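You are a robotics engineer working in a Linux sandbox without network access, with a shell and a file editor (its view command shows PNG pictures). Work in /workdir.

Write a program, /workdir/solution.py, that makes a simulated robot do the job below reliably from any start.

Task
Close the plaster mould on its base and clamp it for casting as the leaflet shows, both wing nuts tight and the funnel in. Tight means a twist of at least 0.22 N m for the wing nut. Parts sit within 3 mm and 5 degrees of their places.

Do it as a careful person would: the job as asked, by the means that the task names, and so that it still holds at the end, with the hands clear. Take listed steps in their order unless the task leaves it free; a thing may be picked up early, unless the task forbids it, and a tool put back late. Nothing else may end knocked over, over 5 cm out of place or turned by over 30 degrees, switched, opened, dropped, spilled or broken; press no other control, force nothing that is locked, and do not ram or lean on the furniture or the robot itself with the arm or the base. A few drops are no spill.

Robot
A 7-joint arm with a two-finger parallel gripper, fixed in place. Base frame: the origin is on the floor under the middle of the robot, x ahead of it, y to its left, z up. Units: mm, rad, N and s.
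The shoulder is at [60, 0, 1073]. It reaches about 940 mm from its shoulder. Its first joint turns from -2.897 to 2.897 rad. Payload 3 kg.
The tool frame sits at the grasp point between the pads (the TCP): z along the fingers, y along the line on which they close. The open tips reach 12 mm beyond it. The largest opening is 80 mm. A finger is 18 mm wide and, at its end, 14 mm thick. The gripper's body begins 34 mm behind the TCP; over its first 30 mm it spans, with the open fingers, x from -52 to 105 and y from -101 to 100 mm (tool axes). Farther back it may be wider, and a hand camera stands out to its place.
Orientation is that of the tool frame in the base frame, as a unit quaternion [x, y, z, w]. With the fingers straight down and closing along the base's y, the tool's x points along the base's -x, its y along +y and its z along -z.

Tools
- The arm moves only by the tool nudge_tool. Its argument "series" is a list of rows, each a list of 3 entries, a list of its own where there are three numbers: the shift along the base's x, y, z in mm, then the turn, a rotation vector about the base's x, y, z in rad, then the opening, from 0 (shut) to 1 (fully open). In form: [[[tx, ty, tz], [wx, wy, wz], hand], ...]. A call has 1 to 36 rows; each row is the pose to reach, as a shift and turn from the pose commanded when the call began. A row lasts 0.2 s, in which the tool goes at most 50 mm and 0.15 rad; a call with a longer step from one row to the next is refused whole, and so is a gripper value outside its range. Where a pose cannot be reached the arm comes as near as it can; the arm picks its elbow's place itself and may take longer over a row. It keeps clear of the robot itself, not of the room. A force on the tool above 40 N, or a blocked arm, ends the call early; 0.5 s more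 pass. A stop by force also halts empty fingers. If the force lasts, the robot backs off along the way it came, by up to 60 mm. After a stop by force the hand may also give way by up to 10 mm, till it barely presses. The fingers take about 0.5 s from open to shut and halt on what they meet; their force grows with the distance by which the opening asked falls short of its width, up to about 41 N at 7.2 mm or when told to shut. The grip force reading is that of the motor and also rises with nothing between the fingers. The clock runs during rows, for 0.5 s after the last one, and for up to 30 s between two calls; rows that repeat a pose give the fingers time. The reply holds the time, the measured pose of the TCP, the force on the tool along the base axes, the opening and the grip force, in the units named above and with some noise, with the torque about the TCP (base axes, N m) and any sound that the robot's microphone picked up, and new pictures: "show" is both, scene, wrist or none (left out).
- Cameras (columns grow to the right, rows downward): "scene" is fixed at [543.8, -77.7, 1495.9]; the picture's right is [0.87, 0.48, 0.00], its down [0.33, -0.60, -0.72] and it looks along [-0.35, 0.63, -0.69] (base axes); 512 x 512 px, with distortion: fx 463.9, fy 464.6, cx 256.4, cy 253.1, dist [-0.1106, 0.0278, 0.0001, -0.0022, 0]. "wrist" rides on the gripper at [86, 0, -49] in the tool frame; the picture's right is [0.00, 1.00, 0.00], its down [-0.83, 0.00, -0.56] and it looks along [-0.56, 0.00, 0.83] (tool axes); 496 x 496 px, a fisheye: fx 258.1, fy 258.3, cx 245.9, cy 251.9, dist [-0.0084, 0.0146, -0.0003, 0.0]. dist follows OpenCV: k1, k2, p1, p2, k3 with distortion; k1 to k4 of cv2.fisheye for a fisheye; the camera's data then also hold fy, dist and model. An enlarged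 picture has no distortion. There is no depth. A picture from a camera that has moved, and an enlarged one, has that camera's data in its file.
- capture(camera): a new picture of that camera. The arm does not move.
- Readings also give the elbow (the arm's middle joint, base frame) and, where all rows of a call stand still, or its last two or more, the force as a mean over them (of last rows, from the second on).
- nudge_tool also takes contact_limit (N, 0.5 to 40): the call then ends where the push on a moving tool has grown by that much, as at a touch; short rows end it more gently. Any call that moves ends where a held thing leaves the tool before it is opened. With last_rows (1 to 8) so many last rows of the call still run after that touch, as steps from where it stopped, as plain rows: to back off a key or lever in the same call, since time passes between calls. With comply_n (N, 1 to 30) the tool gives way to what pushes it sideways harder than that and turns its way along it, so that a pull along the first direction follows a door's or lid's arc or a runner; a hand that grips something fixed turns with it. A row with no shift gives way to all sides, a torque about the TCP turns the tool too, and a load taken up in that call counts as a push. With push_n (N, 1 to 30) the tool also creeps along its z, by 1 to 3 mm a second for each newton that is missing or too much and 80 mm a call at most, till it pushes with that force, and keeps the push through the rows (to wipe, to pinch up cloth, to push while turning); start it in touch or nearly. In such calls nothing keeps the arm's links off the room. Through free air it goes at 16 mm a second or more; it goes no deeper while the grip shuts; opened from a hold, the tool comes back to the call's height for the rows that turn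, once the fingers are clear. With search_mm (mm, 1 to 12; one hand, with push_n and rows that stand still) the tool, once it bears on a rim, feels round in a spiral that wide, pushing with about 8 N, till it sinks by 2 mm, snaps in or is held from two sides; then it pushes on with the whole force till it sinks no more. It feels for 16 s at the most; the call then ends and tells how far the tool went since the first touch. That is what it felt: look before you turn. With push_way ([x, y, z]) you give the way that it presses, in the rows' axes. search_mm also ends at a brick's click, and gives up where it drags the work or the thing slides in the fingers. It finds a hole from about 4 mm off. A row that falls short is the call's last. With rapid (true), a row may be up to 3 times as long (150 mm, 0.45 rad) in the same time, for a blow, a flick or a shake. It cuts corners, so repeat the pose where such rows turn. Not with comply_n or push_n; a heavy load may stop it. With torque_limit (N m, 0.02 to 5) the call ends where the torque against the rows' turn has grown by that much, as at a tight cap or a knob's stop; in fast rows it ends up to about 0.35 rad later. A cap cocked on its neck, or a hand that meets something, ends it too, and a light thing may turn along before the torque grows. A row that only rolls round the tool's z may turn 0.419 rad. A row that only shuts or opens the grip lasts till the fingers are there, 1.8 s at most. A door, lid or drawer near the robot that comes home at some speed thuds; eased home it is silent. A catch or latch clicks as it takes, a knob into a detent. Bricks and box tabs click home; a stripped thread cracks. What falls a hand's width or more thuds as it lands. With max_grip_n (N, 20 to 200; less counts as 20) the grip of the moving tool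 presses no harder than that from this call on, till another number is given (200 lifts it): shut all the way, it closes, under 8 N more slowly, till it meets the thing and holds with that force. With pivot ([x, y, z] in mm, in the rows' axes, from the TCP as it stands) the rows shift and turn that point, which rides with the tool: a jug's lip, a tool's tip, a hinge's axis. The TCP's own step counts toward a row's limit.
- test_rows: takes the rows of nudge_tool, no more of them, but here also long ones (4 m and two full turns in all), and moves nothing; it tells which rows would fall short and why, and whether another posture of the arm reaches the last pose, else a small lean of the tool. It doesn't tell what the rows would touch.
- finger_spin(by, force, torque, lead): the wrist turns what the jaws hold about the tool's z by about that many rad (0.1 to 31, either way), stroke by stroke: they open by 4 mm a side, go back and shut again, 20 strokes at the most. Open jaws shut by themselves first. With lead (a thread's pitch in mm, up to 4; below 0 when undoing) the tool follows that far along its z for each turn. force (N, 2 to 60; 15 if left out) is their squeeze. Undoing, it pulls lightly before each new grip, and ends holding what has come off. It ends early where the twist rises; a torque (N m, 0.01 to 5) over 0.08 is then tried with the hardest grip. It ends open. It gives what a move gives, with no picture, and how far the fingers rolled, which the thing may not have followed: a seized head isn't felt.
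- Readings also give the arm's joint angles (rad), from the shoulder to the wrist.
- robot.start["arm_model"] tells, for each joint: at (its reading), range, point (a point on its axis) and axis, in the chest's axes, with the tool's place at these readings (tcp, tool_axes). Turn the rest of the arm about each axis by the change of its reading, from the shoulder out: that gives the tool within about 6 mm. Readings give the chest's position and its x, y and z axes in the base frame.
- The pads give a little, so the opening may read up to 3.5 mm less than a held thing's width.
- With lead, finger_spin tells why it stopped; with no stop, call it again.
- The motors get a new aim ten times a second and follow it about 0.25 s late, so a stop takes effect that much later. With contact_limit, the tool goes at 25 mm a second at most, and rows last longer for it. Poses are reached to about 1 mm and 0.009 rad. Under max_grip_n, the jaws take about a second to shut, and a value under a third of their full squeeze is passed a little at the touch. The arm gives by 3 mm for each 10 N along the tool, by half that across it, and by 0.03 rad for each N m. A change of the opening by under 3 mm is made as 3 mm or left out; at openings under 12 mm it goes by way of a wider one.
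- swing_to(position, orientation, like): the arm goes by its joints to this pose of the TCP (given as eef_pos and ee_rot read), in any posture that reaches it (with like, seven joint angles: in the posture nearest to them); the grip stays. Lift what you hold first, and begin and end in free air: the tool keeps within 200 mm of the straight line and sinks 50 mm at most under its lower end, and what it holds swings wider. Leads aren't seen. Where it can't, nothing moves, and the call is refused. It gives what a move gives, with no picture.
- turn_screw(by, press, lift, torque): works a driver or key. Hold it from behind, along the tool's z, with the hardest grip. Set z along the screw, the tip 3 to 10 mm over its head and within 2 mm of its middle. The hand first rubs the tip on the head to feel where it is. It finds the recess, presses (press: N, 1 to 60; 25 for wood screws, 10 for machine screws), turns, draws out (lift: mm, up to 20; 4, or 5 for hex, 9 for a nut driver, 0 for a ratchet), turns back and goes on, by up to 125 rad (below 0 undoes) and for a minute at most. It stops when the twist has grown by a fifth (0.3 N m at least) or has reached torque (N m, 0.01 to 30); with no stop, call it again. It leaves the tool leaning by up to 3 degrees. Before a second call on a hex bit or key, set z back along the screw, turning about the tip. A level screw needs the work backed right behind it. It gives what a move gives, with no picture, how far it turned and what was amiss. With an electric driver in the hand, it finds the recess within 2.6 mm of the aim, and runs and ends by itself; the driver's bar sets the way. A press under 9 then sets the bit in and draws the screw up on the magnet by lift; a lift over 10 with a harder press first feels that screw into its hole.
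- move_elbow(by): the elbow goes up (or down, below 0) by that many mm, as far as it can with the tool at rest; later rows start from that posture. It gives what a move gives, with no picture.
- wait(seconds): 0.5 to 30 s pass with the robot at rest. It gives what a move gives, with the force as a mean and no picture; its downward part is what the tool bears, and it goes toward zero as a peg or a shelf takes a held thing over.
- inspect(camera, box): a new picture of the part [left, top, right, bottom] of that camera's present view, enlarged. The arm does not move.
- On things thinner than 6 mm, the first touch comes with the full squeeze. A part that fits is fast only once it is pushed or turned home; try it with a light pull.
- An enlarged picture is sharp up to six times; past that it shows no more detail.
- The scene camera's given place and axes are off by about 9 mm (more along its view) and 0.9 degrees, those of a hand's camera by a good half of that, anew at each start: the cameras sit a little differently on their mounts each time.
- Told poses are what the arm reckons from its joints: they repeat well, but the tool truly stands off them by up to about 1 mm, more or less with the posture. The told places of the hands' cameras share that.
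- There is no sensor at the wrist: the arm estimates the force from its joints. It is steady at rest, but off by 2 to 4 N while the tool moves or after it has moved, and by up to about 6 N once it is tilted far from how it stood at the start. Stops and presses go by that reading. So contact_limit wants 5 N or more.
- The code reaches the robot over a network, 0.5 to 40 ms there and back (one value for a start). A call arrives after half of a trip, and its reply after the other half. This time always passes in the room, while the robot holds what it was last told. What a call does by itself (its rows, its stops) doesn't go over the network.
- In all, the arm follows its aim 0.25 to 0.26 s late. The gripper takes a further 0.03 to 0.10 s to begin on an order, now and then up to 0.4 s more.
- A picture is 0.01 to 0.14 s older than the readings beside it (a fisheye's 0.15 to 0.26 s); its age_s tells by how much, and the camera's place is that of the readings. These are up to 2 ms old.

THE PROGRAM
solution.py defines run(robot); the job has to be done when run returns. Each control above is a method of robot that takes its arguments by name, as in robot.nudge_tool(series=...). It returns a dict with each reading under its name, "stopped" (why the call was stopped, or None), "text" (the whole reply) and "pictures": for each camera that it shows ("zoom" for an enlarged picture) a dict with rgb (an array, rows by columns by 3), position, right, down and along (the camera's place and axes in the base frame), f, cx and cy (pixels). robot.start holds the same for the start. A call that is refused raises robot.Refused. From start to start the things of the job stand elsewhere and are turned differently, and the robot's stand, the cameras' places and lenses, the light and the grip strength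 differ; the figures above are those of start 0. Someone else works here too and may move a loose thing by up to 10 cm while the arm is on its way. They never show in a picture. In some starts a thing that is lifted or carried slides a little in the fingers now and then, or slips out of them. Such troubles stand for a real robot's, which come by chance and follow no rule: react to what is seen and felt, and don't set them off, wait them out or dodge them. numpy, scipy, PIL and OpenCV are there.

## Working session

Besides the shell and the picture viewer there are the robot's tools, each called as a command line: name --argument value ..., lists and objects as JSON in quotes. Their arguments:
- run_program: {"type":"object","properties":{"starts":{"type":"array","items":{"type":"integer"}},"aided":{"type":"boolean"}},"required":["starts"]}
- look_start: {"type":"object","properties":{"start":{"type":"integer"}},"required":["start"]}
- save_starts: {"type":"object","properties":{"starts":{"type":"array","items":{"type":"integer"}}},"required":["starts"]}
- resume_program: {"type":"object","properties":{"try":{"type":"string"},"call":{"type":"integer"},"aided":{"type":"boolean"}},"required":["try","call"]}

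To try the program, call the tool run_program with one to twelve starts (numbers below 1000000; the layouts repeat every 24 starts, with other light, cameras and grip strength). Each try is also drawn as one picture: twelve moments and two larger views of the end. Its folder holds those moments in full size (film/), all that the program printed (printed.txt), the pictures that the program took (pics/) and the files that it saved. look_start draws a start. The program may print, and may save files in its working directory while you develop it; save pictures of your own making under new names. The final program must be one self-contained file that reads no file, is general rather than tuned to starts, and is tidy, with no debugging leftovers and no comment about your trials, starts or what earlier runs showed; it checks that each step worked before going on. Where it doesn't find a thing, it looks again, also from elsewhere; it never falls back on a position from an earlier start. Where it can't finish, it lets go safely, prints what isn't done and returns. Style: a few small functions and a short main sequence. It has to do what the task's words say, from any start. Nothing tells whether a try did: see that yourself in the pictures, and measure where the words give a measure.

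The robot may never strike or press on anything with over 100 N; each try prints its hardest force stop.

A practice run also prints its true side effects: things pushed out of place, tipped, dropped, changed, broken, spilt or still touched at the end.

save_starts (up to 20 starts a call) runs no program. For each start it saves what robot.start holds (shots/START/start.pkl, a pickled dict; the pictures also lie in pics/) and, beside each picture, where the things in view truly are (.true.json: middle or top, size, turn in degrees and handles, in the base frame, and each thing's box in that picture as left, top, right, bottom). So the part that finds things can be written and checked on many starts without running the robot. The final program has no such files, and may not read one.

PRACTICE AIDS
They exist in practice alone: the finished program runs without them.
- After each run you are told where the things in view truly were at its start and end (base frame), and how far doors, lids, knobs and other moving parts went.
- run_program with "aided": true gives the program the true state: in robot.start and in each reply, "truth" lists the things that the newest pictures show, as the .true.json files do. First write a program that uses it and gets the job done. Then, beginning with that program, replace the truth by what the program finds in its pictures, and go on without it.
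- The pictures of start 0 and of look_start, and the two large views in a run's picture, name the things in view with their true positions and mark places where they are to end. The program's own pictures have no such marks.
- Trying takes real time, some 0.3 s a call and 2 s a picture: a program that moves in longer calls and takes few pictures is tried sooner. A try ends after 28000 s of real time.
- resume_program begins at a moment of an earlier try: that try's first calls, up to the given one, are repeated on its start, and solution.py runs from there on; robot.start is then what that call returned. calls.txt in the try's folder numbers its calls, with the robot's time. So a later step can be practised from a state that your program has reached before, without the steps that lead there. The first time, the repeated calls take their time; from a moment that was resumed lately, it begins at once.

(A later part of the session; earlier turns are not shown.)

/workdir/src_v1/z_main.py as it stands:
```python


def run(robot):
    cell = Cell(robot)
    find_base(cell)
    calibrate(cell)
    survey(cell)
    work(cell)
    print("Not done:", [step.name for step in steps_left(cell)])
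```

```bash
cd /workdir && cat src/d_arm.py src/e_cell.py
```

```text
# ---------------------------------------------------------------- the arm

class Arm:
    def __init__(self, robot):
        self.robot = robot
        self.note(robot.start)
        self.aim, self.opening = self.pose, min(robot.start["gripper_width"], 80)
        self.shoulder = np.add(robot.start["chest position"], robot.start["arm_model"]["point"][1])

    def note(self, reply):
        self.width, self.stop = reply["gripper_width"], reply.get("stopped") or ""
        self.pose = pose(*reply["eef_pos"], *Rotation.from_quat(reply["ee_rot"]).as_rotvec())

    def bearing(self, T):
        return np.arctan2(*(T[:2, 3] - self.shoulder[:2])[::-1])

    def twist(self, T):
        """How far the hand, if set upright, is turned from 'camera towards the robot'."""
        return (heading(righted(T, up=-1)) - self.bearing(T) - 45 * DEG) % (2 * np.pi) - 135 * DEG

    def posture(self, T):
        """The reach to spare, and how much the hand's lean adds to the twist of the wrist."""
        to_shoulder = self.shoulder - T[:3, 3] + 207 * T[:3, 2]
        x, y, z = to_shoulder @ T[:3, :3]
        span = np.hypot(np.hypot(x, y) - 88, z)
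        x, y, _ = (to_shoulder / 2 + [0, 0, np.sqrt(max(360 ** 2 - span ** 2 / 4, 0))]) @ T[:3, :3]
        return 712 - span, wrapped(np.arctan2(y, x) - self.twist(T))

    def strain(self, T):
        """0 for an easy pose, more near the limits of reach and twist, infinite beyond them."""
        spare, added = self.posture(T)
        twist, added = self.twist(T) / DEG - 45, added / DEG
        slack = min(151 - abs(twist + added), 163 - abs(twist), 70 - abs(added))
        return np.inf if min(spare, slack) < 0 else max(0, 3 - spare / 8) + max(0, 3 - slack / 5)

    def within_reach(self, T):
        """The pose, drawn in towards the shoulder if need be."""
        return pose(*unit((self.shoulder - T[:3, 3]) * [1, 1, 0]) * 1.2 * max(0, 4 - self.posture(T)[0])) @ T

    def path(self, start, end, step=40, turn_step=0.13):
        """Poses along a straight line, turning the way that the wrist allows."""
        swing = self.bearing(end) + self.twist(end) - self.bearing(start) - self.twist(start)
        lean, shift = turn_of(pose(rz=-swing) @ end @ inv(start)), end[:3, 3] - start[:3, 3]
        n = int(max(norm(shift) / step, (abs(swing) + norm(lean)) / turn_step)) + 1
        return [nudged(nudged(start, turn=s * lean), s * shift, (0, 0, s * swing)) for s in np.arange(1, n + 1) / n]

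    def follow(self, poses, **limits):
        """Moves through the poses; tells whether it got to the last one."""
        for leg in (poses[i:i + 36] for i in range(0, len(poses), 36)):
            rows = [[(T[:3, 3] - self.aim[:3, 3]).tolist(), turn_of(T @ inv(self.aim)).tolist(), float(self.opening) / 80]
                    for T in leg]
            self.note(self.robot.nudge_tool(series=rows, **limits))
            if not self.stop and np.greater(apart(self.pose, leg[-1]), (8, 4)).any():
                self.stop = "the arm fell short"
            self.aim = self.pose if self.stop else leg[-1]
            if "left the tool" in self.stop and not self.opening:
                raise Trouble("the part slipped out of the fingers")
            if self.stop:
                return False
        return True

    def move(self, target, step=40, **limits):
        """A straight move. Open fingers that brush past a thing may report it as lost; the move then goes on."""
        for _ in range(3):
            if self.follow(self.path(self.aim, target, step) + [target], **limits):
                return True
            if "left the tool" not in self.stop:
                break
        return False

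    def go(self, target, step=10, **limits):
        """A short, exact move: it makes up for how far the tool now stands off its aim."""
        return self.move(target @ inv(self.pose) @ self.aim, step, **limits)

    def rise(self, height, step=20, **limits):
        return self.move(self.within_reach(pose(z=height) @ self.aim), step, **limits)

    def jaws(self, opening):
        self.opening = opening
        self.follow([self.aim] * 3)


# ---------------------------------------------------------------- what is where

SURE, CERTAIN = 0.45, 0.62
CLOSE = 3, 3, 1, 0.003, 0.003, 0.06
ROUGH = 8, 8, 12, 0.02, 0.02, 0.08
LOOSE = 4, 4, 4, 0.15, 0.15, 0.15


class Thing:
    """A part that has been found. Its place is its pose on its carrier, or on the table if there is none.

    Its step is the one it has served for, and its stops are the spots where it has been put down.
    """

    def __init__(self, kind, where):
        self.kind, self.carrier, self.place, self.step, self.stops = kind, None, where, None, []

    @property
    def pose(self):
        return self.carrier.pose @ self.place if self.carrier else self.place

    @property
    def middle(self):
        return apply(self.pose, self.kind.shape.middle)

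    @property
    def upright(self):
        return tilt(self.pose) < 6 * DEG

    def put(self, where, carrier=None):
        self.carrier, self.place = carrier, inv(carrier.pose) @ where if carrier else where

    @contextmanager
    def supposed_at(self, where):
        before = self.carrier, self.place
        self.put(where)
        yield
        self.carrier, self.place = before

    def corners(self, margin=0):
        low, high = self.kind.shape.low - margin, self.kind.shape.high + margin
        return apply(self.pose, [np.where([i & 1, i & 2, i & 4], high, low) for i in range(8)])


class Cell:
    """The arm, its camera and the things round it."""

    def __init__(self, robot):
        self.robot, self.arm, self.lens = robot, Arm(robot), robot.start["pictures"]["wrist"]
        self.mount = self.told_mount = inv(self.arm.pose) @ told_pose(self.lens)
        self.things, self.base, self.white, self.last_seen = [], None, None, None

    def all(self, kind):
        return [thing for thing in self.things if thing.kind is kind]

    def loose(self):
        return [thing for thing in self.things if thing.kind.grips and not thing.step]

    def held(self):
        return [thing for thing in self.things if thing.carrier is self.arm]

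    def bodies(self, *skipped):
        return [(thing.kind.shape, thing.pose) for thing in self.things if thing not in skipped]

    def lose(self, thing):
        """Forgets where the thing is, so that it will be looked for."""
        self.last_seen = thing.middle
        self.things.remove(thing)

    def look(self, points=None):
        """A picture from the hand; enlarged to the points, if they are given."""
        if points is None:
            picture = self.robot.capture(camera="wrist")["pictures"]["wrist"]
        else:
            pixels = np.clip(project(self.lens, apply(inv(self.arm.pose @ self.mount), points)), 60, 440)
            middle, size = (pixels.max(0) + pixels.min(0)) / 2, np.clip(np.ptp(pixels, axis=0).max() / 2 + 12, 42, 130)
            middle = np.clip(middle, size + 20, 476 - size)
            picture = self.robot.inspect(camera="wrist", box=[int(n) for n in (*middle - size, *middle + size)])
            picture = picture["pictures"]["zoom"]
        tool = told_pose(picture) @ inv(self.told_mount)
        tool[:3, 3] = self.arm.pose[:3, 3]
        self.arm.pose = tool
        self.white = colour_cast(picture) if self.base is None else self.white
        return View(picture, tool @ self.mount, self.white, tool, self.arm.width)

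    def seeing(self, views, *skipped):
        for view in views:
            view.blockers = view.hand + self.bodies(*skipped)
        return views

    def best_fit(self, views, kind, guesses, spread=LEVEL, skipped=(), count=8):
        """The best pose, with its score, that the first guesses lead to; none may lie inside another thing."""
        core = kind.shape.core[kind.shape.core[:, 2] > 0] if kind is funnel else kind.shape.core

        def free(T):
            return all(np.mean(shape.depth(apply(inv(where) @ T, core)) > 1.5) < 0.04 for shape, where in self.bodies(*skipped))

        fits = [refine(self.seeing(views, *skipped), kind, T, spread) for T in islice(filter(free, guesses), count)]
        return max((f for f in fits if free(f[0])), key=lambda f: f[1], default=(None, 0))

    def spot(self, views, kind, centre, reach, spread=LEVEL, skipped=(), least=SURE):
        """The pose of a part of this kind that stands near the centre, or None."""
        found, score = self.best_fit(views, kind, search(views, kind, centre, reach), spread, skipped)
        return found if score > least else None

    def measure(self, views, thing, spread=CLOSE):
        """Corrects the pose of an upright thing that has hardly moved; tells whether the pictures bear it out."""
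        found, score = refine(self.seeing(views, thing), thing.kind, righted(thing.pose), spread, (7, 5, 3, 2, 1.2, 0.8))
        if score > SURE:
            thing.put(found, thing.carrier)
        return score > SURE

    def room(self, tool, opening, skipped=(), load=()):
        """The least gap between the hand, with its load, and anything else."""
        hand = [(PALM, tool), (CAMERA, tool)] + [(shape, tool @ held) for shape, held in load]
        above_table = min(lowest(*part) for part in hand) - TABLE
        hand.append((fingers(round(opening)), pose(z=5) @ tool))
        return min([above_table] + [gap(*part, *body) for part in hand for body in self.bodies(*skipped)])

    def travel(self, target):
        """Goes across to the target with the hand not far from upright, rising as far as it takes to leave room."""
        arm, held = self.arm, self.held()
        load, opening = [(thing.kind.shape, thing.place) for thing in held], max(arm.width, arm.opening)
        height, step = (arm.aim[2, 3], 30) if held else (max(arm.aim[2, 3], target[2, 3]), 40)
        stations, poses = [arm.aim, righted(arm.aim, 25 * DEG, -1), righted(target, 25 * DEG, -1), target], [arm.aim]
        if apart(arm.aim, target)[1] < 20:
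            stations = [arm.aim, target]

        def lifted(T):
            return arm.within_reach(pose(z=height - T[2, 3]) @ T)

        for T in (T for leg in zip(stations, stations[1:]) for T in arm.path(*leg, step - 8)):
            while height < TABLE + 380 and self.room(lifted(T), opening, held, load) < 12:
                height += 15
            for corner in lifted(poses[-1]), lifted(T):
                if max(apart(poses[-1], corner)) > 0.01:
                    poses += arm.path(poses[-1], corner, step, 0.14)
        if not arm.follow(poses[1:] + arm.path(poses[-1], target, step) + [target]):
            raise Trouble(f"the arm did not get through ({arm.stop})")


# ---------------------------------------------------------------- finding things

STOCK = (leaflet, 1), (bar, 1), (rest, 1), (half, 2), (yoke, 2), (collar, 1), (plug, 1), (funnel, 1), (nut, 2)
LOOKOUTS = [tool_at((x, y, z), towards * DEG) for x, y, z, towards in (
    (0, -30, 300, -90), (-250, -40, 280, -90), (250, -40, 280, -90), (-150, 70, 290, 180), (150, 70, 290, 0),
    (-200, 60, 240, -90), (200, 60, 240, -90), (0, 40, 260, 0), (-200, -90, 220, 0), (200, -90, 220, 180))]


def level_pose(point, towards, z=TABLE + SLAB):
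    return pose(point[0], point[1], z, rz=towards)


def views_from(cell, lookouts, points=None):
    for lookout in lookouts:
        if cell.arm.strain(lookout) < np.inf:
            cell.travel(lookout)
            yield cell.look(points)


def find_base(cell):
    """Looks for the base in the scene picture and from above; its y axis is to point away from the robot."""
    arm, scene = cell.arm, cell.robot.start["pictures"]["scene"]

    def facing(T):
        return level_pose(T[:, 3], heading(T) + np.pi * (T[:2, 1] @ (T[:2, 3] - arm.shoulder[:2]) < 0))

    cell.things, cell.base, scene = [], None, View(scene, told_pose(scene), colour_cast(scene))
    guesses = (T for T in search([scene], base, level_pose(arm.shoulder, 0), (800, 800))
               if 450 < norm(T[:2, 3] - arm.shoulder[:2]) < 800)
    guess, _ = cell.best_fit([scene], base, guesses, ROUGH, count=25)
    around = [level_pose(arm.shoulder, turn * DEG) @ pose(y=560) for turn in (-45, -90, 0, -135)]
    arm.rise(max(0, TABLE + 310 - arm.pose[2, 3]))
    for centre in around if guess is None else [facing(guess)] + around:
        cell.travel(centre @ LOOKOUTS[0])
        views = [cell.look()]
        found, score = max((cell.best_fit(views, base, search(views, base, centre @ pose(z=z), (280, 250)), ROUGH)
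                            for z in (0, -8, 8, -16, 16)), key=lambda fitted: fitted[1])
        if score > SURE:
            cell.base = Thing(base, facing(found))
            cell.things.append(cell.base)
            return
    raise Trouble("the base was not found")


def fit_pads(view, mount):
    """The camera's pose on the hand, shifted so that the finger pads are seen where they are."""
    starts = [mount @ pose(*shift) for shift in product((0, -5, 5), (0, -5, 5), (0, -7, 7, -14, 14))]
    fits = [(*fit([(view, PADS, lambda x: inv(pose(*x) @ start))], [4] * 3, (6, 4, 3, 2, 1)), start) for start in starts]
    x, _, start = max(fits, key=lambda fitted: fitted[1])
    return pose(*x) @ start


def fit_mount(pad_view, views, mount, slab):
    """Fits the camera's pose on the hand together with that of the base; returns a score and both poses."""
    spread = [2, 2, 3, 0.01, 0.01, 0.01, 6, 6, 2, 0.02, 0.01] + [0.4, 0.4, 0.4, 0.001, 0.001, 0.001] * len(views)
    for reaches in (16, 12, 9, 6, 4), (8, 5, 3, 2, 1.2), (2, 1.2, 0.8, 0.6):
        links = [(pad_view, PADS, lambda x: inv(mount @ pose(*x[:6])) @ pose(*mount[:3, 3] * x[10]))]
        for i, view in enumerate(views):
            view.camera = view.tool @ mount
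            links.append((view, BASE, lambda x, tool=view.tool, i=11 + 6 * i: inv(
                tool @ pose(*x[i:i + 6]) @ mount @ pose(*x[:6])) @ slab @ pose(*x[6:9], rz=x[9])))
        x, support = fit(links, spread, reaches)
        mount, slab = mount @ pose(*x[:6]), slab @ pose(*x[6:9], rz=x[9])
    return support, mount, slab


def calibrate(cell):
    """Finds how the camera sits on the hand, from the finger pads and from the base seen from four sides."""
    cell.arm.jaws(40)
    pad_view = cell.look(apply(cell.arm.pose, [[0, -34, 3], [0, 34, 3]]))
    pad_view.blockers, cell.arm.opening = [], 20
    views = list(views_from(cell, [cell.base.pose @ tool_at((0, 0, 60), towards * DEG, pitch * DEG) @ pose(50, 0, -165)
                                   for towards, pitch in ((-150, 10), (-90, -20), (0, 15), (80, 0))], cell.base.corners()))
    mount, best = fit_pads(pad_view, cell.mount), (0, cell.mount, cell.base.pose)
    slab = pad_view.tool @ mount @ inv(pad_view.camera) @ cell.base.pose
    for x, y in product((0, -9, 9), repeat=2):
        if best[0] < 0.74:
            fitted = fit_mount(pad_view, views, mount, level_pose(slab[:, 3], heading(slab)) @ pose(x, y))
            best = max(best, fitted, key=lambda fitted: fitted[0])
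    support, cell.mount, cell.base.place = best
    if support < CERTAIN:
        raise Trouble("the pictures of the base do not agree")


def survey(cell):
    """Looks from more and more places for the things as they are set out, on the table and on the rest."""
    views, table = [], cell.base.pose @ pose(z=-SLAB)
    for view in views_from(cell, [cell.base.pose @ lookout for lookout in LOOKOUTS]):
        views.append(view)
        for kind, count in STOCK if len(views) >= 3 else ():
            if kind in (nut, funnel):
                grounds = [(holder.pose @ pose(z=30), (80, 16), LEVEL, [holder]) for holder in cell.all(rest)]
            else:
                grounds = [(table @ pose(y=320), (130, 100), LEVEL, (), 0.35) if kind is leaflet else (table, (420, 260))]
            for ground in grounds * (count - len(cell.all(kind))):
                found = cell.spot(views, kind, *ground)
                if found is not None:
                    cell.things.append(Thing(kind, found))
        if len(cell.things) > sum(count for _, count in STOCK):
            break
    cell.last_seen = table[:3, 3]


def vantages(cell, point, heights):
    """Three poses of the hand from which the camera sees the point from different sides, as freely as may be."""
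    arm, ring, options = cell.arm, point + 12 * np.array([X, -X, Y, -Y]), []
    for towards in np.arange(0, 360, 30) * DEG:
        poses = [arm.within_reach(tool_at(point, towards) @ pose(15, 0, -height)) for height in heights]
        for T in [T for T in poses if arm.strain(T) < np.inf and cell.room(T, 60) > 15][:1]:
            eye = (T @ cell.mount)[:3, 3]
            hidden = [shape.hides(apply(inv(where), eye), apply(inv(where), ring)) for shape, where in cell.bodies()]
            options.append((np.any(hidden, axis=0).mean(), towards, T))
    chosen = []
    for _ in range(3):
        chosen += sorted(options, key=lambda o: o[0] + sum(max(0, np.cos(o[1] - c[1])) for c in chosen))[:1]
    return sorted((T for *_, T in chosen), key=arm.twist)


def fit_anyhow(cell, views, kind, centre, reach):
    """Poses and scores, the best first, for a part within reach of the centre that may have come to lie in any way."""
    grounds = [nudged(centre, (0, 0, z - centre[2, 3])) for z in TABLE + np.array([0, SLAB, SLAB + 105])
               if abs(z - centre[2, 3]) < reach[2] + kind.shape.radius]
    ways = [None] + [pose(rx=rx * DEG, ry=ry * DEG) for rx, ry in kind.falls]
    sources = [(search(views, kind, ground, reach[:2], way), 4) for ground in grounds for way in ways]
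    sources.append(([cell.base.pose @ step.place for step in STEPS if step.kind is kind], 2))
    if kind.colour is not WHITE:
        sources.append((tumble(views, kind, centre, reach, cell.things), 30))
    fits = [cell.best_fit(views, kind, guesses, LOOSE, count=count) for guesses, count in sources]
    return sorted((f for f in fits if f[1]), key=lambda f: 0.12 * (tilt(f[0]) > 150 * DEG) - f[1])


def suspects(cell, views, kind, centre, reach):
    """Up to three different poses that far pictures suggest for a part: by its colour, or by its edges if it is white."""
    chosen = []
    for T in ((T for T, _ in fit_anyhow(cell, views, kind, centre, reach)) if kind.colour is WHITE
              else tumble(views, kind, centre, reach, cell.things)):
        if len(chosen) < 3 and all(norm(Thing(kind, T).middle - other.middle) > 35 for other in chosen):
            chosen.append(Thing(kind, T))
    return chosen


def seek(cell, kind):
    """Finds a part that has got away: first round where it was last seen, then on the whole table."""
    near, towards = np.append(cell.last_seen[:2], TABLE + 10), heading(cell.base.pose)
    cell.arm.opening = 70
    for point, reach, lookouts in ((near, (160, 160, 100), vantages(cell, near, (250, 300))),
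                                   (cell.base.middle, (420, 240, 100), [cell.base.pose @ T for T in LOOKOUTS[:7]])):
        for thing in suspects(cell, list(views_from(cell, lookouts)), kind, level_pose(point, towards, TABLE + 90), reach):
            views = list(views_from(cell, vantages(cell, thing.middle, (120, 170, 220, 280)), thing.corners(12)))
            fits = fit_anyhow(cell, views, kind, pose(*thing.middle), [15 + kind.shape.radius / 2] * 3) if views else []
            for found in [found for found, score in fits if score > CERTAIN][:1]:
                if kind in (bar, collar) and tilt(found) > np.pi / 2:
                    found = found @ pose(z=kind.shape.high[2], rx=np.pi)
                cell.things.append(Thing(kind, pose(z=max(0, TABLE - lowest(kind.shape, found))) @ found))
                return
    raise Trouble(f"the {kind.name} is not found")
```

```bash
cd /workdir && cat src/f_steps.py src/z_main.py
```

```text
# ---------------------------------------------------------------- choosing grips

def over_table(tool):
    return min(lowest(PALM, tool), lowest(CAMERA, tool)) - TABLE


def ease(cell, tool, opening, skipped):
    """Up to 10 for a pose of the hand that has room, on its way in too, and that the arm reaches; else minus infinity."""
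    if tool[2, 2] > -0.3 or over_table(tool) < 2:
        return -np.inf
    strain, room = cell.arm.strain(tool), 10
    for back in 0, 20, 42:
        if strain < np.inf and room > 2:
            room = min(room, cell.room(tool @ pose(z=back / tool[2, 2]), opening, skipped))
    return room - strain if room > 2 else -np.inf


def any_grips(thing):
    kind = thing.kind
    return [*kind.grips, *kind.rough_grips] if thing.upright else pinches(kind, tuple(thing.pose[2, :3].round(2)))


def can_take(cell, thing, *skipped):
    return any(ease(cell, thing.pose @ grip.start, grip.opening, (thing, *skipped)) > -np.inf
               for grip in any_grips(thing))


def boxed_in(cell, thing, goal):
    """The loose things that the hand could no longer take if this one were at the goal."""
    with thing.supposed_at(goal):
        return [other for other in cell.loose() if other is not thing and norm(other.middle - thing.middle) < 280
                and not can_take(cell, other) and can_take(cell, other, thing)]


def choose_grip(cell, thing, grips, goals, beside=(), accept=None):
    """The merit, the grip and the goal that leave the hand most room, where it takes the thing and where it lets go."""
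    known, best = {}, (-np.inf, None, None)

    def merit(tool, opening):
        key = (tool.round(2) + 0.0).tobytes(), opening
        if key not in known:
            known[key] = ease(cell, tool, opening, (thing, *beside))
        return known[key]

    for grip in sorted(grips, key=lambda grip: grip.cost):
        if 20 - grip.cost <= best[0]:
            break
        here = merit(thing.pose @ grip.start, grip.opening) - grip.cost
        for goal in goals:
            if here + 10 > best[0]:
                total = here + merit(goal @ grip.tool, grip.width + 7)
                if total > best[0] and (accept is None or accept(grip, goal)):
                    best = total, grip, goal
    return best


def plan(cell, thing):
    """The best way to take the thing straight to the next place for its kind; a nut needs the wrist wound back."""
    kind = thing.kind
    step = next(step for step in steps_left(cell) if step.kind is kind)
    alike = [0] if kind is half else [0, 180] if kind in (yoke, bar) else ROUND
    direct = kind.grips if thing.upright else any_grips(thing) if kind is funnel else []
    return choose_grip(cell, thing, direct, [cell.base.pose @ step.place @ pose(rz=turn * DEG) for turn in alike],
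                       [other for other in cell.all(half) if other.step and kind is half],
                       lambda grip, goal: kind is not nut or cell.arm.twist(goal @ grip.tool) > 150 * DEG)


def free_spots(cell, thing):
    """Some spots of the bare table, near and roomy ones first; a thing that has to be turned up needs more room."""
    table, shape = righted(cell.base.pose) @ pose(z=-SLAB), thing.kind.shape
    others = np.vstack([apply(where, other.skin)[:, :2] for other, where in cell.bodies(thing)])
    spots, chosen = [], []
    for x, y in product(range(-320, 321, 20), range(-120, 141, 20)):
        spot = apply(table, (x, y, 0))
        room = norm(others - spot[:2], axis=1).min() - norm((shape.high - shape.low)[:2]) / 2
        if abs(x) > 100 and room > 6 and 380 < norm(spot[:2] - cell.arm.shoulder[:2]) < (760 if thing.upright else 720):
            spots.append((norm(spot[:2] - thing.middle[:2]) - 4 * min(room, 50 if thing.upright else 130), spot))
    for _, spot in sorted(spots, key=lambda rated: rated[0]):
        if len(chosen) < 6 and all(norm(spot - other) > 70 for other in chosen + thing.stops):
            chosen.append(spot)
    return chosen


def laid(shape, way, spot):
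    """The shape's poses on a spot, lying this way, at all headings."""
    return [pose(*spot, rz=turn * DEG) @ stood(shape, way) for turn in range(0, 360, 30)]


def turned_up(thing):
    """Ways to let go of a fallen thing that are a step nearer to upright."""
    if tilt(thing.pose) > 150 * DEG:
        return [thing.pose @ pose(ry=turn * DEG) for turn in (90, -90, 80, -80)]
    return [righted(thing.pose, share * thing.kind.rocks * DEG) for share in (0, 0.5, 1) if thing.kind.rocks]


def next_move(cell, thing, ways, spots):
    """A grip and a goal that lay the thing in one of the ways on one of the spots, so that the work can go on; or None.

    A fallen thing may be let go a little over the table, which leaves the hand more room to turn it.
    """
    kind, verdicts, foresight, fall = thing.kind, {}, iter([True] * 36), 0 if thing.upright else 7

    def leads_on(_, goal):
        if goal.tobytes() not in verdicts:
            settles = tilt(goal) < (kind.rocks + 1) * DEG
            with thing.supposed_at(pose(*spot - Z) @ stood(kind.shape, righted(goal) if settles else goal)):
                verdict = plan(cell, thing)[0] > (10 if settles else 0) and not boxed_in(cell, thing, thing.pose)
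                if not verdict and not settles and next(foresight, False):
                    verdict = next_move(cell, thing, turned_up(thing), [spot])
            verdicts[goal.tobytes()] = verdict
        return verdicts[goal.tobytes()]

    grips_here = [grip for grip in any_grips(thing) if ease(cell, thing.pose @ grip.start, grip.opening, [thing]) > -np.inf]
    for way, spot in product(ways, spots):
        _, grip, goal = choose_grip(cell, thing, grips_here, laid(kind.shape, way, spot + fall * Z), accept=leads_on)
        if grip:
            return grip, goal
    return None


# ---------------------------------------------------------------- taking and setting

IN_HAND = 2.5, 0.6, 2.5, 0.015, 0.06, 0.006
ASKEW = 4, 3, 4, 0.15, 0.15, 0.15
SETTLED = 2, 2, 2, 0.03, 0.03, 0.05
EMPTY = 2


def sight(cell, thing, reach, spread=CLOSE):
    """The pose at which a new picture shows the thing, within this reach of where it was; or None."""
    kind, before, view = thing.kind, thing.pose, cell.look(thing.corners() if reach < 30 else None)
    guesses = [before, *islice(search([view], kind, before, (reach, reach)), 30 if thing.upright else 0)]
    found, score = cell.best_fit([view], kind, guesses, spread, [t for t in cell.things if thing in (t, t.carrier)])
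    if score < CERTAIN:
        return sight(cell, thing, 130, LEVEL) if reach < 30 and thing.upright else None
    return found @ pose(rz=np.pi) if apart(found, before)[1] > 90 and kind is not half else found


def locate(cell, thing):
    """Looks twice at a loose thing; tells whether it lies still, about where it was."""
    before, first, second = thing.pose, sight(cell, thing, 15), sight(cell, thing, 15)
    if second is None:
        cell.lose(thing)
        raise Trouble(f"the {thing.kind.name} is not where it was")
    thing.put(second)
    return first is not None and apart(first, second)[0] < 2 and np.less(apart(second, before), (8, 10)).all()


def clearance(thing, tool):
    """The step back along the tool that brings the fingertips over the thing."""
    return pose(z=(apply(thing.pose, thing.kind.shape.skin)[:, 2].max() + 19 - tool[2, 3]) / tool[2, 2])


def pick_up(cell, thing, grip):
    """Takes the thing; tells False, and leaves it, if it is no longer where it was."""
    arm, name, hold = cell.arm, thing.kind.name, grip.start
    arm.opening, back = grip.opening, clearance(thing, thing.pose @ hold)
    cell.travel(arm.within_reach(pose(z=28) @ thing.pose @ hold @ back))
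    if not locate(cell, thing):
        return False
    arm.go(thing.pose @ hold @ back)
    if arm.go(thing.pose @ hold, 4, contact_limit=8):
        arm.jaws(0)
        if abs(arm.width - grip.width) < 3 or hold is not grip.tool and arm.width > 5:
            thing.carrier, thing.place = arm, inv(grip.tool)
            if arm.rise(32 if thing.kind is funnel else 20, 5, contact_limit=15):
                return True
            thing.put(thing.pose)
        arm.jaws(grip.opening)
    arm.move(arm.within_reach(arm.aim @ back), 10)
    cell.lose(thing)
    raise Trouble(f"the {name} was not taken up")


def measure_grasp(cell, views, thing):
    """Corrects where the thing sits in the fingers, also if it has slid or swung; tells whether it is seen there."""
    best = 0, None
    for spread, slide, swing in product((IN_HAND, ASKEW), (0, 9, 18), (0, 0.2, -0.2)):
        guess = pose(z=slide, ry=swing) @ thing.place
        x, support = fit([(view, thing.kind.shape, lambda x: inv(cell.mount) @ pose(*x) @ guess)
                          for view in cell.seeing(views, thing)], spread, (8, 5, 3, 2, 1.2, 0.8))
        best = max(best, (support - 0.06 * (spread is ASKEW), pose(*x) @ guess), key=lambda fitted: fitted[0])
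        if best[0] > 0.75:
            break
    seen = best[0] > SURE and cell.arm.width > EMPTY
    thing.place = best[1] if seen else thing.place
    return seen


def lower(arm, tool, press):
    """Presses the load down at this pose of the tool; tells whether it got there."""
    arm.go(pose(z=-2 - 0.3 * press) @ tool, 2.5, contact_limit=press)
    return arm.pose[2, 3] - tool[2, 3] < 2 and arm.width > EMPTY


def let_go(cell, thing, play, carrier=None):
    """Opens the fingers and draws them back over the thing."""
    arm = cell.arm
    arm.move(arm.pose)
    thing.put(thing.pose, carrier)
    arm.jaws(min(80, arm.width + play))
    back = arm.within_reach(arm.aim @ clearance(thing, arm.pose))
    arm.move(back, 6)
    arm.rise(26, 14)


def put_down(cell, thing, goal):
    """Sets the held thing on the table; one that may have rocked or rolled is then looked for."""
    cell.travel(pose(z=18) @ goal @ inv(thing.place))
    seen = measure_grasp(cell, [cell.look(), cell.look(thing.corners())], thing)
    tool = goal @ inv(thing.place)
    cell.arm.go(pose(z=-min(15, over_table(tool) - 2)) @ tool, 2.5, contact_limit=10)
    let_go(cell, thing, 14)
    thing.put(pose(*thing.pose[:2, 3] - goal[:2, 3]) @ goal)
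    if not seen or tilt(goal) > 2 * DEG or lowest(thing.kind.shape, goal) > TABLE + 3:
        cell.lose(thing)


def free_hand(cell):
    """Puts down what the hand still holds; what has slipped out of it is to be looked for."""
    arm = cell.arm
    for thing in cell.held():
        arm.jaws(0)
        if arm.width < EMPTY:
            cell.lose(thing)
            arm.rise(30)
        else:
            arm.rise(40, 5, contact_limit=15)
            ways = righted(thing.pose), thing.pose, righted(arm.pose, up=-1) @ thing.place
            goals = [goal for way, spot in product(ways, free_spots(cell, thing)[:3]) for goal in laid(thing.kind.shape, way, spot)]
            put_down(cell, thing, max(goals, key=lambda goal: round(ease(cell, goal @ inv(thing.place), arm.width + 14, [thing]), -1)))


def fetch(cell, thing):
    """Moves a loose thing to a free spot, as near upright as the hand can set it; tells whether there was a way."""
    ways = [righted(thing.pose)] if thing.upright else turned_up(thing) + [thing.pose]
    move = next_move(cell, thing, ways, free_spots(cell, thing)) if len(thing.stops) < 3 else None
    if move and pick_up(cell, thing, move[0]):
        put_down(cell, thing, move[1])
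        thing.stops.append(np.append(thing.middle[:2], TABLE))
    return move is not None


def fish_out(cell, thing):
    """Takes a thing in whatever way the hand has room for, and puts it down in the open; tells whether there was a way."""
    rated = [(ease(cell, thing.pose @ grip.start, grip.opening, [thing]) - grip.cost, grip)
             for grip in odd_pinches(thing.kind, thing.pose)]
    merit, grip = max(rated, key=lambda pair: pair[0], default=(-np.inf, None))
    if merit > -np.inf and pick_up(cell, thing, grip):
        free_hand(cell)
    return merit > -np.inf


def make_way(cell, thing):
    """For a thing that cannot be fetched: moves a neighbour out of the hand's way, or fishes it out."""
    near = [other for other in cell.loose() if other is not thing and other.kind is not funnel
            and norm(other.middle - thing.middle) < 220]
    if not (any(fetch(cell, other) for other in near if can_take(cell, thing, other))
            or fish_out(cell, thing) or any(fetch(cell, other) for other in near)):
        cell.lose(thing)
        raise Trouble(f"there is no way to take the {thing.kind.name}")


# ---------------------------------------------------------------- the steps of the leaflet

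def steps_left(cell):
    return [step for step in STEPS if not any(thing.step is step for thing in cell.things)]


def sits(cell, thing, step):
    """Whether the thing is in the step's place; a nut may be anywhere on the thread of its stud."""
    kind, off = thing.kind, inv(cell.base.pose @ step.place) @ thing.pose
    shift = apply(off, kind.shape.middle) - kind.shape.middle
    if kind is nut:
        return norm(shift[:2]) < 3 and -11 < shift[2] < 2.5 and tilt(off) < 9 * DEG
    turn = 0 if len(kind.turns) == 1 else wrapped(heading(off), 2 * np.pi if kind is half else np.pi)
    return norm(shift) < 2.3 and max(tilt(off), abs(turn)) < 3.5 * DEG


def on_base(cell, thing):
    return (abs(apply(inv(cell.base.pose), thing.middle)[:2]) < BASE.high[:2] + 15).all()


def track_base(cell, views):
    """Measures the base anew, and looks for it round about if it has moved."""
    if not cell.measure(views, cell.base):
        found = sight(cell, cell.base, 130, LEVEL)
        cell.base.put(cell.base.pose if found is None else found)
        raise Trouble("the base is not seen where it was")


def seat(cell, thing, step, place):
    """Holds the thing near its place, measures both and presses it home; a half slides the last bit sideways, round the plug."""
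    arm, taken = cell.arm, thing.place
    for _ in range(3):
        cell.travel(cell.base.pose @ step.hover @ place @ inv(thing.place))
        target = apply(cell.base.pose @ place @ inv(thing.pose), thing.corners())
        views = [cell.look(), cell.look(np.vstack([thing.corners(), target]))]
        if not measure_grasp(cell, views, thing) or apart(thing.place, taken)[1] > 18:
            raise Trouble(f"the {thing.kind.name} does not sit well in the fingers")
        track_base(cell, views)
        tool = cell.base.pose @ place @ inv(thing.place)
        if step.kind is half:
            arm.go(pose(*cell.base.pose[:3, 1] * 8 * np.sign(step.hover[1, 3])) @ pose(z=2) @ tool)
            arm.go(pose(z=1) @ tool, 1.5, contact_limit=6)
        else:
            arm.go(pose(z=step.hover[2, 3] - 7) @ tool)
        if lower(arm, tool, 6 if step.kind is nut else 12):
            return
        arm.rise(max(5, tool[2, 3] + step.hover[2, 3] - arm.aim[2, 3]), 5, contact_limit=15)
    raise Trouble(f"the {step.name} does not go down")


def start_thread(arm, thing):
    """Turns the held nut about its stud as far as the wrist allows, pressing lightly."""
    axis, angle = righted(thing.pose), arm.twist(arm.aim) + 95 * DEG
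    arm.follow([axis @ pose(z=-1.6 * s, rz=-angle * s) @ inv(axis) @ arm.aim
                for s in np.linspace(0, 1, int(angle / 0.14) + 2)[1:]], torque_limit=0.3)
    thing.place = pose(z=-0.6) @ thing.place


def tighten(cell, thing):
    """Drives the wings round with the edges of the fingers till the twist stops them twice; False if the thread doesn't take."""
    arm, stops, lag = cell.arm, 0, 48 * DEG
    arm.opening = 26
    for stroke in range(24):
        fork = max((tool_at((0, 0, 19), towards) for towards in (0, np.pi)),
                   key=lambda T: (arm.strain(thing.pose @ T) < 2.5, arm.twist(thing.pose @ T)))
        cell.travel(pose(z=30) @ righted(thing.pose) @ fork)
        if not cell.measure([cell.look(thing.corners())], thing, (1, 1, 2, 0.02, 0.02, 0.15)):
            cell.lose(thing)
            raise Trouble("the wing nut is not seen on its stud")
        if stops >= 2 and thing.place[2, 3] < BAR_TOP + 1.5:
            return True
        if stroke >= 7 and thing.place[2, 3] > NUT_START - 1.5:
            return False
        start = righted(thing.pose) @ fork
        if arm.go(start, 5, contact_limit=8):
            arm.move(arm.aim @ pose(rz=min(np.pi + lag, arm.twist(start) + 98 * DEG)), torque_limit=0.4)
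            stops = stops + 1 if "torque" in arm.stop else 0
            turned = max(0, arm.twist(start) - arm.twist(arm.pose) - lag)
            thing.place = thing.place @ pose(z=-THREAD * turned / (2 * np.pi), rz=-turned)
            arm.move(arm.aim @ pose(rz=-0.25))
        arm.rise(30, 15)
    raise Trouble("the wing nut does not get tight")


def bring(cell, things, step):
    """Takes one of the things to the step's place, or does what has to come before that. What lies on the base goes first."""
    plans = {thing: plan(cell, thing) for thing in things}
    thing = max(things, key=lambda thing: plans[thing][0] + 100 * on_base(cell, thing))
    _, grip, goal = plans[thing]
    if any(fetch(cell, other) for other in things
           if not plans[other][1] and (not grip or step.kind is half or on_base(cell, other))):
        return
    if not grip:
        return make_way(cell, thing)
    place = inv(cell.base.pose) @ goal
    if any(fetch(cell, other) for other in boxed_in(cell, thing, goal)) or not pick_up(cell, thing, grip):
        return
    seat(cell, thing, step, place)
    if step.kind is nut:
        start_thread(cell.arm, thing)
    let_go(cell, thing, 3.5 if step is STEPS[2] else 8, cell.base)
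    views = [cell.look(), cell.look(thing.corners())]
    track_base(cell, views)
    if not (cell.measure(views, thing, SETTLED) and sits(cell, thing, step)):
        cell.lose(thing)
        raise Trouble(f"the {step.name} is not seen in its place")


def advance(cell):
    """Does the next thing that the job needs; tells whether all is done."""
    free_hand(cell)
    for kind, count in STOCK:
        while kind.grips and len(cell.all(kind)) < count:
            seek(cell, kind)
    step = steps_left(cell)[0]
    things = [thing for thing in cell.loose() if thing.kind is step.kind]
    for thing in (thing for thing in things if sits(cell, thing, step)):
        thing.put(thing.pose, cell.base)
        if step.kind is not nut or all(tighten(cell, each) for each in [thing] + [n for n in cell.all(nut) if n.step]):
            thing.step = step
            return not steps_left(cell)
    bring(cell, things, step)
    return False


def take_stock(cell):
    find_base(cell)
    calibrate(cell)
    survey(cell)
    return True


def stand_clear(cell):
    free_hand(cell)
    cell.arm.rise(max(0, TABLE + 300 - cell.arm.pose[2, 3]))
    return True


def persist(action, cell, troubles):
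    """Repeats an action till it tells that it is done, or has met with so many troubles."""
    for _ in range(70):
        try:
            if action(cell):
                return True
        except (Trouble, cell.robot.Refused) as trouble:
            print(f"Trouble: {trouble}.")
            troubles -= 1
            if not troubles:
                break
    return False


def run(robot):
    cell = Cell(robot)
    if persist(take_stock, cell, 3):
        persist(advance, cell, 12)
    persist(stand_clear, cell, 3)
    left = [step.name for step in steps_left(cell)]
    print("Not done: " + ", ".join(left) if left else "The mould is closed and clamped, and the funnel is in.")
```

```bash
cd /workdir && cat src/c_view.py src/c_search.py
```

```text
# ---------------------------------------------------------------- pictures

class View:
    """A picture, its camera's pose, and the bodies known to be in the way, each as (shape, pose)."""

    def __init__(self, picture, camera, white, tool=None, opening=0):
        self.data, self.camera, self.tool, self.clear_side = picture, camera, tool, np.array([0, 0, 1])
        self.blockers = self.hand = [] if tool is None else [(fingers(round(opening)), tool)]
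        if tool is not None:
            self.clear_side = np.cross(*apply(inv(camera) @ tool, [(22, 50, -32), (22, -50, -32)]))
        self.image = (picture["rgb"] / white).astype(np.float32)
        hue, saturation, value = np.moveaxis(cv2.cvtColor(cv2.blur(self.image, (3, 3)), cv2.COLOR_RGB2HSV), -1, 0)
        self.hsv = wrapped(hue, 360), saturation, value / np.percentile(value[::4, ::4], 90)
        grain = self.image - cv2.GaussianBlur(self.image, (0, 0), 1.5)
        self.grain = float(np.clip(np.percentile(abs(grain[::3, ::3]), 45), 0.5, 3))

    def pixels(self, P):
        """Pixels of points given in the camera's axes."""
        return project(self.data, P)

    def sample(self, image, pixels):
        x, y = np.moveaxis(pixels.astype(np.float32), -1, 0)
        return cv2.remap(image, x, y, cv2.INTER_LINEAR, borderMode=cv2.BORDER_REPLICATE)

    def shows(self, P):
        size = np.array(self.image.shape[1::-1])
        inside = (abs(self.pixels(P) - size / 2) < size / 2 - 4).all(-1)
        return inside & (P[..., 2] > 0.4 * norm(P, axis=-1)) & (P @ self.clear_side > 0)

    def tinted(self, colour):
        """1 where the picture has this colour."""
        return np.all([(low <= v) & (v <= high) for v, (low, high) in zip(self.hsv, colour)], axis=0).astype(np.float32)

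    def uncovered(self, points, T):
        """Those of the points, at the pose T in the camera's axes, that nothing else hides."""
        points = points[self.shows(apply(T, points[:, :3]))]
        for other, where in self.blockers:
            to_other = inv(where) @ self.camera
            points = points[~other.hides(to_other[:3, 3], apply(to_other @ T, points[:, :3]), slack=0.8)]
        return points

    def visible_edges(self, shape, T):
        eye = inv(T)[:3, 3]
        edges = self.uncovered(shape.edges(eye), T)
        return edges[~shape.hides(eye, edges[:, :3])]

    def match(self, edges, T, reach):
        """For each edge point: the picture's edge near it, the normal, mm per pixel, and how clear it is."""
        P = apply(T, edges[:, :3])
        at = self.pixels(P)
        along = self.pixels(P + edges[:, 3:] @ T[:3, :3].T) - at
        normal = unit(along)[:, ::-1] * [1, -1]
        across = unit(np.cross(P, edges[:, 3:] @ T[:3, :3].T))
        scale = 1 / np.maximum(abs(((self.pixels(P + across) - at) * normal).sum(1)), 1e-3)
        span = np.clip(reach / scale, 1.5, 60)
        steps = np.arange(-int(span.max()) - 5, int(span.max()) + 6)
        strip = np.mean([self.sample(self.image, (at + k * along)[:, None] + steps[:, None] * normal[:, None])
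                         for k in np.linspace(-1.2, 1.2, 7)], axis=0)
        slope = strip[:, 5:-3] - strip[:, 3:-5]
        sharp = np.minimum(norm(slope, axis=2), norm(slope - (strip[:, 8:] - strip[:, 6:-2]
                                                              + strip[:, 2:-6] - strip[:, :-8]) / 2, axis=2))
        slope, steps = norm(slope, axis=2), steps[5:-5]
        left, mid, right = slope[:, :-2], slope[:, 1:-1], slope[:, 2:]
        clear = sharp[:, 1:-1] ** 2 / (sharp[:, 1:-1] ** 2 + (5 * self.grain) ** 2) * ((mid >= left) & (mid > right))
        merit = clear * (1 + 0.1 * np.log1p(mid)) * np.maximum(1 - (steps / (span[:, None] + 1)) ** 2, 0)
        i = np.arange(len(P)), merit.argmax(1)
        shift = steps[i[1]] + (right[i] - left[i]) / np.maximum(2 * (2 * mid[i] - left[i] - right[i]), 1e-3) * (merit[i] > 0)
        return at + shift[:, None] * normal, normal, scale, clear[i] * (merit[i] > 0)


def colour_cast(picture):
    """The colour that the light and the camera give to the white table."""
    pixels = picture["rgb"].reshape(-1, 3)
    pixels = pixels[pixels.max(1) < 252]
    low, high = np.percentile(pixels.sum(1), (65, 90))
    white = np.median(pixels[(pixels.sum(1) >= low) & (pixels.sum(1) <= high)], axis=0)
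    return white / white.mean()


def told_pose(picture):
    axes = Rotation.from_matrix(np.c_[picture["right"], picture["down"], picture["along"]])
    return pose(*picture["position"], *axes.as_rotvec())


def project(camera, P):
    x, y, z = np.moveaxis(P, -1, 0)
    k = camera.get("dist", np.zeros(5))
    if camera.get("model") == "fisheye":
        r = np.maximum(np.hypot(x, y), 1e-9)
        t = np.arctan2(r, z)
        gain = t * np.polyval([k[3], k[2], k[1], k[0], 1], t * t) / r
        a, b = x * gain, y * gain
    else:
        x, y = x / np.maximum(z, 1), y / np.maximum(z, 1)
        r2 = x * x + y * y
        gain = np.polyval([k[4], k[1], k[0], 1], np.minimum(r2, 2))
        a = x * gain + 2 * k[2] * x * y + k[3] * (r2 + 2 * x * x)
        b = y * gain + 2 * k[3] * x * y + k[2] * (r2 + 2 * y * y)
    return np.stack([camera["f"] * a + camera["cx"], camera.get("fy", camera["f"]) * b + camera["cy"]], -1)


def fit(links, spread, reaches=(6, 4, 3, 2, 1.2, 0.8)):
    """Finds the numbers x that lay the models' edges on those of the pictures.

    A link is (view, shape, function of x that gives the shape's pose in the camera's axes);
    spread tells how far from 0 each number is expected. Returns x and the share of edges found.
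    """
    spread = np.array(spread, float)
    x, support = np.zeros(len(spread)), 0.0
    for reach in reaches:
        terms = []
        for view, shape, where in links:
            edges = view.visible_edges(shape, where(x))
            if len(edges) > 5:
                terms.append((view, where, edges[:, :3], *view.match(edges, where(x), reach)))
        if not terms:
            return x, 0.0
        scale, clear = (np.concatenate([t[i] for t in terms]) for i in (5, 6))

        def misses(x):
            return np.concatenate([((view.pixels(apply(where(x), P)) - at) * normal).sum(1)
                                   for view, where, P, at, normal, *_ in terms]) * scale

        J = np.array([misses(x + 1e-3 * s) - misses(x) for s in np.diag(spread)]).T / 1e-3
        start, step = misses(x), np.zeros(len(x))
        for width in (1.0, 0.6, 0.4, 0.3, 0.25):
            miss = start + J @ step
            weight = clear / (1 + (miss / (width * reach + 0.3 * scale)) ** 2) ** 2 / (0.3 * reach + 0.3 + scale) ** 2
            step -= np.linalg.solve(J.T * weight @ J + np.eye(len(x)), J.T * weight @ miss + x / spread + step)
        x = x + step * spread
        support = np.mean(clear * np.exp(-((start + J @ step) / (0.4 + 0.7 * scale)) ** 2))
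    return x, support


def edge_field(view, tint, plane, grid):
    """The picture's edges as if they lay in a plane: strength up to 1, and the direction doubled."""
    P = apply(inv(view.camera) @ plane, grid)
    at = view.pixels(P)
    flat = cv2.GaussianBlur(view.sample(view.image, at), (0, 0), 0.8)
    slope = cv2.Sobel(flat, -1, 1, 0, scale=1 / 8) + 1j * cv2.Sobel(flat, -1, 0, 1, scale=1 / 8)
    field = (slope ** 2).sum(2)
    field /= cv2.dilate(abs(field), np.ones((5, 5))) + (1.2 * view.grain) ** 2
    field *= view.shows(P) * cv2.dilate(view.sample(tint, at), np.ones((5, 5)))
    field = np.dstack([field.real, field.imag])
    return cv2.GaussianBlur(field, (0, 0), 1.0) - cv2.GaussianBlur(field, (0, 0), 3.0)


def search(views, kind, centre, reach, lying=None):
    """Yields poses round a centre, within reach (x, y), those first where the level edges fit the pictures best."""
    turns, lying = (kind.turns, np.eye(4)) if lying is None else (range(0, 360, 10), stood(kind.shape, lying))
    edges = kind.shape.edges(inv(lying)[:3, 2] * 1e4)
    level = np.hstack([apply(lying, edges[:, :3]), edges[:, 3:] @ lying[:3, :3].T])
    level, tints = level[abs(level[:, 5]) < 0.35], [view.tinted(kind.colour) for view in views]
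    cell = np.clip(np.sqrt(2 * kind.shape.radius) / 6, 1.2, 4)
    rim = int(norm(level[:, :2], axis=1).max() / cell) + 2
    nx, ny = (int(r / cell) for r in reach)
    grid = np.dstack(np.meshgrid(np.arange(-nx - rim, nx + rim + 1), np.arange(-ny - rim, ny + rim + 1), [0])) * cell
    size = [cv2.getOptimalDFTSize(n) for n in grid.shape[:2]]
    layers, scores, turns = [], [], np.multiply(turns, DEG)
    while len(level):
        top = level[:, 2] > level[:, 2].max() - 3.1
        if top.sum() > 12:
            plane = centre @ pose(z=level[top, 2].mean())
            field = sum(edge_field(view, tint, plane, grid) for view, tint in zip(views, tints))
            layers.append((level[top], fft.fft2(field[..., 0] + 1j * field[..., 1], size)))
        level = level[~top]
    for turn in turns:
        total = 0
        for edges, spectrum in layers:
            stencil = np.zeros(size, np.complex64)
            x, y = np.rint(apply(pose(rz=turn), edges[:, :3])[:, :2] / cell).astype(int).T + rim
            np.add.at(stencil, (y, x), -((edges[:, 3] + 1j * edges[:, 4]) * np.exp(1j * turn)) ** 2)
            total = total + spectrum * fft.fft2(stencil).conj()
        scores.append(fft.ifft2(total).real[:2 * ny + 1, :2 * nx + 1])
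    scores = np.array(scores)
    for _ in range(300):
        k, i, j = np.unravel_index(scores.argmax(), scores.shape)
        yield centre @ pose((j - nx) * cell, (i - ny) * cell, rz=turns[k]) @ lying
        scores[np.cos(turns - turns[k]) > 0.96, max(i - 3, 0):i + 4, max(j - 3, 0):j + 4] -= 1e3


def patches(view, kind, known):
    """Where the picture has the part's colour, apart from the known things that have it too."""
    tint = view.tinted(kind.colour)
    for thing in (thing for thing in known if thing.kind.colour is kind.colour or thing.kind is leaflet):
        P = apply(inv(view.camera) @ thing.pose, thing.kind.shape.skin)
        if view.shows(P).any():
            cv2.fillConvexPoly(tint, cv2.convexHull(view.pixels(P[P[:, 2] > 0.3 * norm(P, axis=1)]).astype(np.int32)), 0)
    return cv2.GaussianBlur(tint, (0, 0), 1.2)


def tumble(views, kind, centre, reach, known):
    """Yields poses turned anyhow, those first that lie best within the pictures' patches of the part's colour."""
    rng, tints = np.random.default_rng(0), [patches(view, kind, known) for view in views]

    def votes(points):
        seen = [apply(inv(view.camera), points) for view in views]
        total = sum(view.shows(P) * view.sample(tint, view.pixels(P)) for view, tint, P in zip(views, tints, seen))
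        total *= points[..., 2] > TABLE - 1
        for thing in known:
            P = apply(inv(thing.pose), points)
            near = (total > 0) & (thing.kind.shape.depth_of_box(P) > 0)
            total[near] *= thing.kind.shape.depth(P[near]) < 1
        return total

    seeds = apply(centre, rng.uniform(-np.array(reach), reach, (600, 600, 3)))
    at = seeds.reshape(-1, 3)[np.argsort(-votes(seeds).ravel() - rng.random(360000))[:500]]
    body = np.vstack([rng.choice(kind.shape.core, 25), rng.choice(kind.shape.skin, 45) * 0.96 + 0.04 * kind.shape.middle])
    body -= kind.shape.middle
    turns, scores = Rotation.random(len(at), random_state=0).as_matrix(), np.zeros(len(at))
    for size in np.geomspace(1, 0.06, 70):
        new_turns = Rotation.from_rotvec(rng.normal(0, 0.8 * size, at.shape)).as_matrix() @ turns
        new_at = at + rng.normal(0, 0.25 * kind.shape.radius * size, at.shape)
        new_scores = votes(new_at[:, None] + body @ new_turns.transpose(0, 2, 1)).mean(1)
        better = new_scores > scores
        turns[better], at[better], scores[better] = new_turns[better], new_at[better], new_scores[better]
    for i in np.argsort(-scores):
        yield pose(*at[i], *Rotation.from_matrix(turns[i]).as_rotvec()) @ pose(*-kind.shape.middle)


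LEVEL = 4, 4, 0.01, 1e-4, 1e-4, 0.08


def refine(views, kind, guess, spread=LEVEL, reaches=None):
    """Fits a pose near a guess; returns it with a score, from 0 to 1, for its edges and its colour."""
    x, support = fit([(v, kind.shape, lambda x, v=v: inv(v.camera) @ nudged(guess, x[:3], x[3:])) for v in views],
                     spread, reaches or np.geomspace(spread[0] + 1.5, 1.2, 4))
    found, tints, seen = nudged(guess, x[:3], x[3:]), [0.7] * 5, 0
    for view in views:
        T = inv(view.camera) @ found
        core = view.uncovered(kind.shape.core, T)
        seen += len(view.visible_edges(kind.shape, T))
        if len(core):
            tints.extend(view.sample(view.tinted(kind.colour), view.pixels(apply(T, core))[None])[0])
    return found, support * min(1, 1.4 * np.mean(tints)) * min(1, 6 * seen / len(kind.shape.creases))
```

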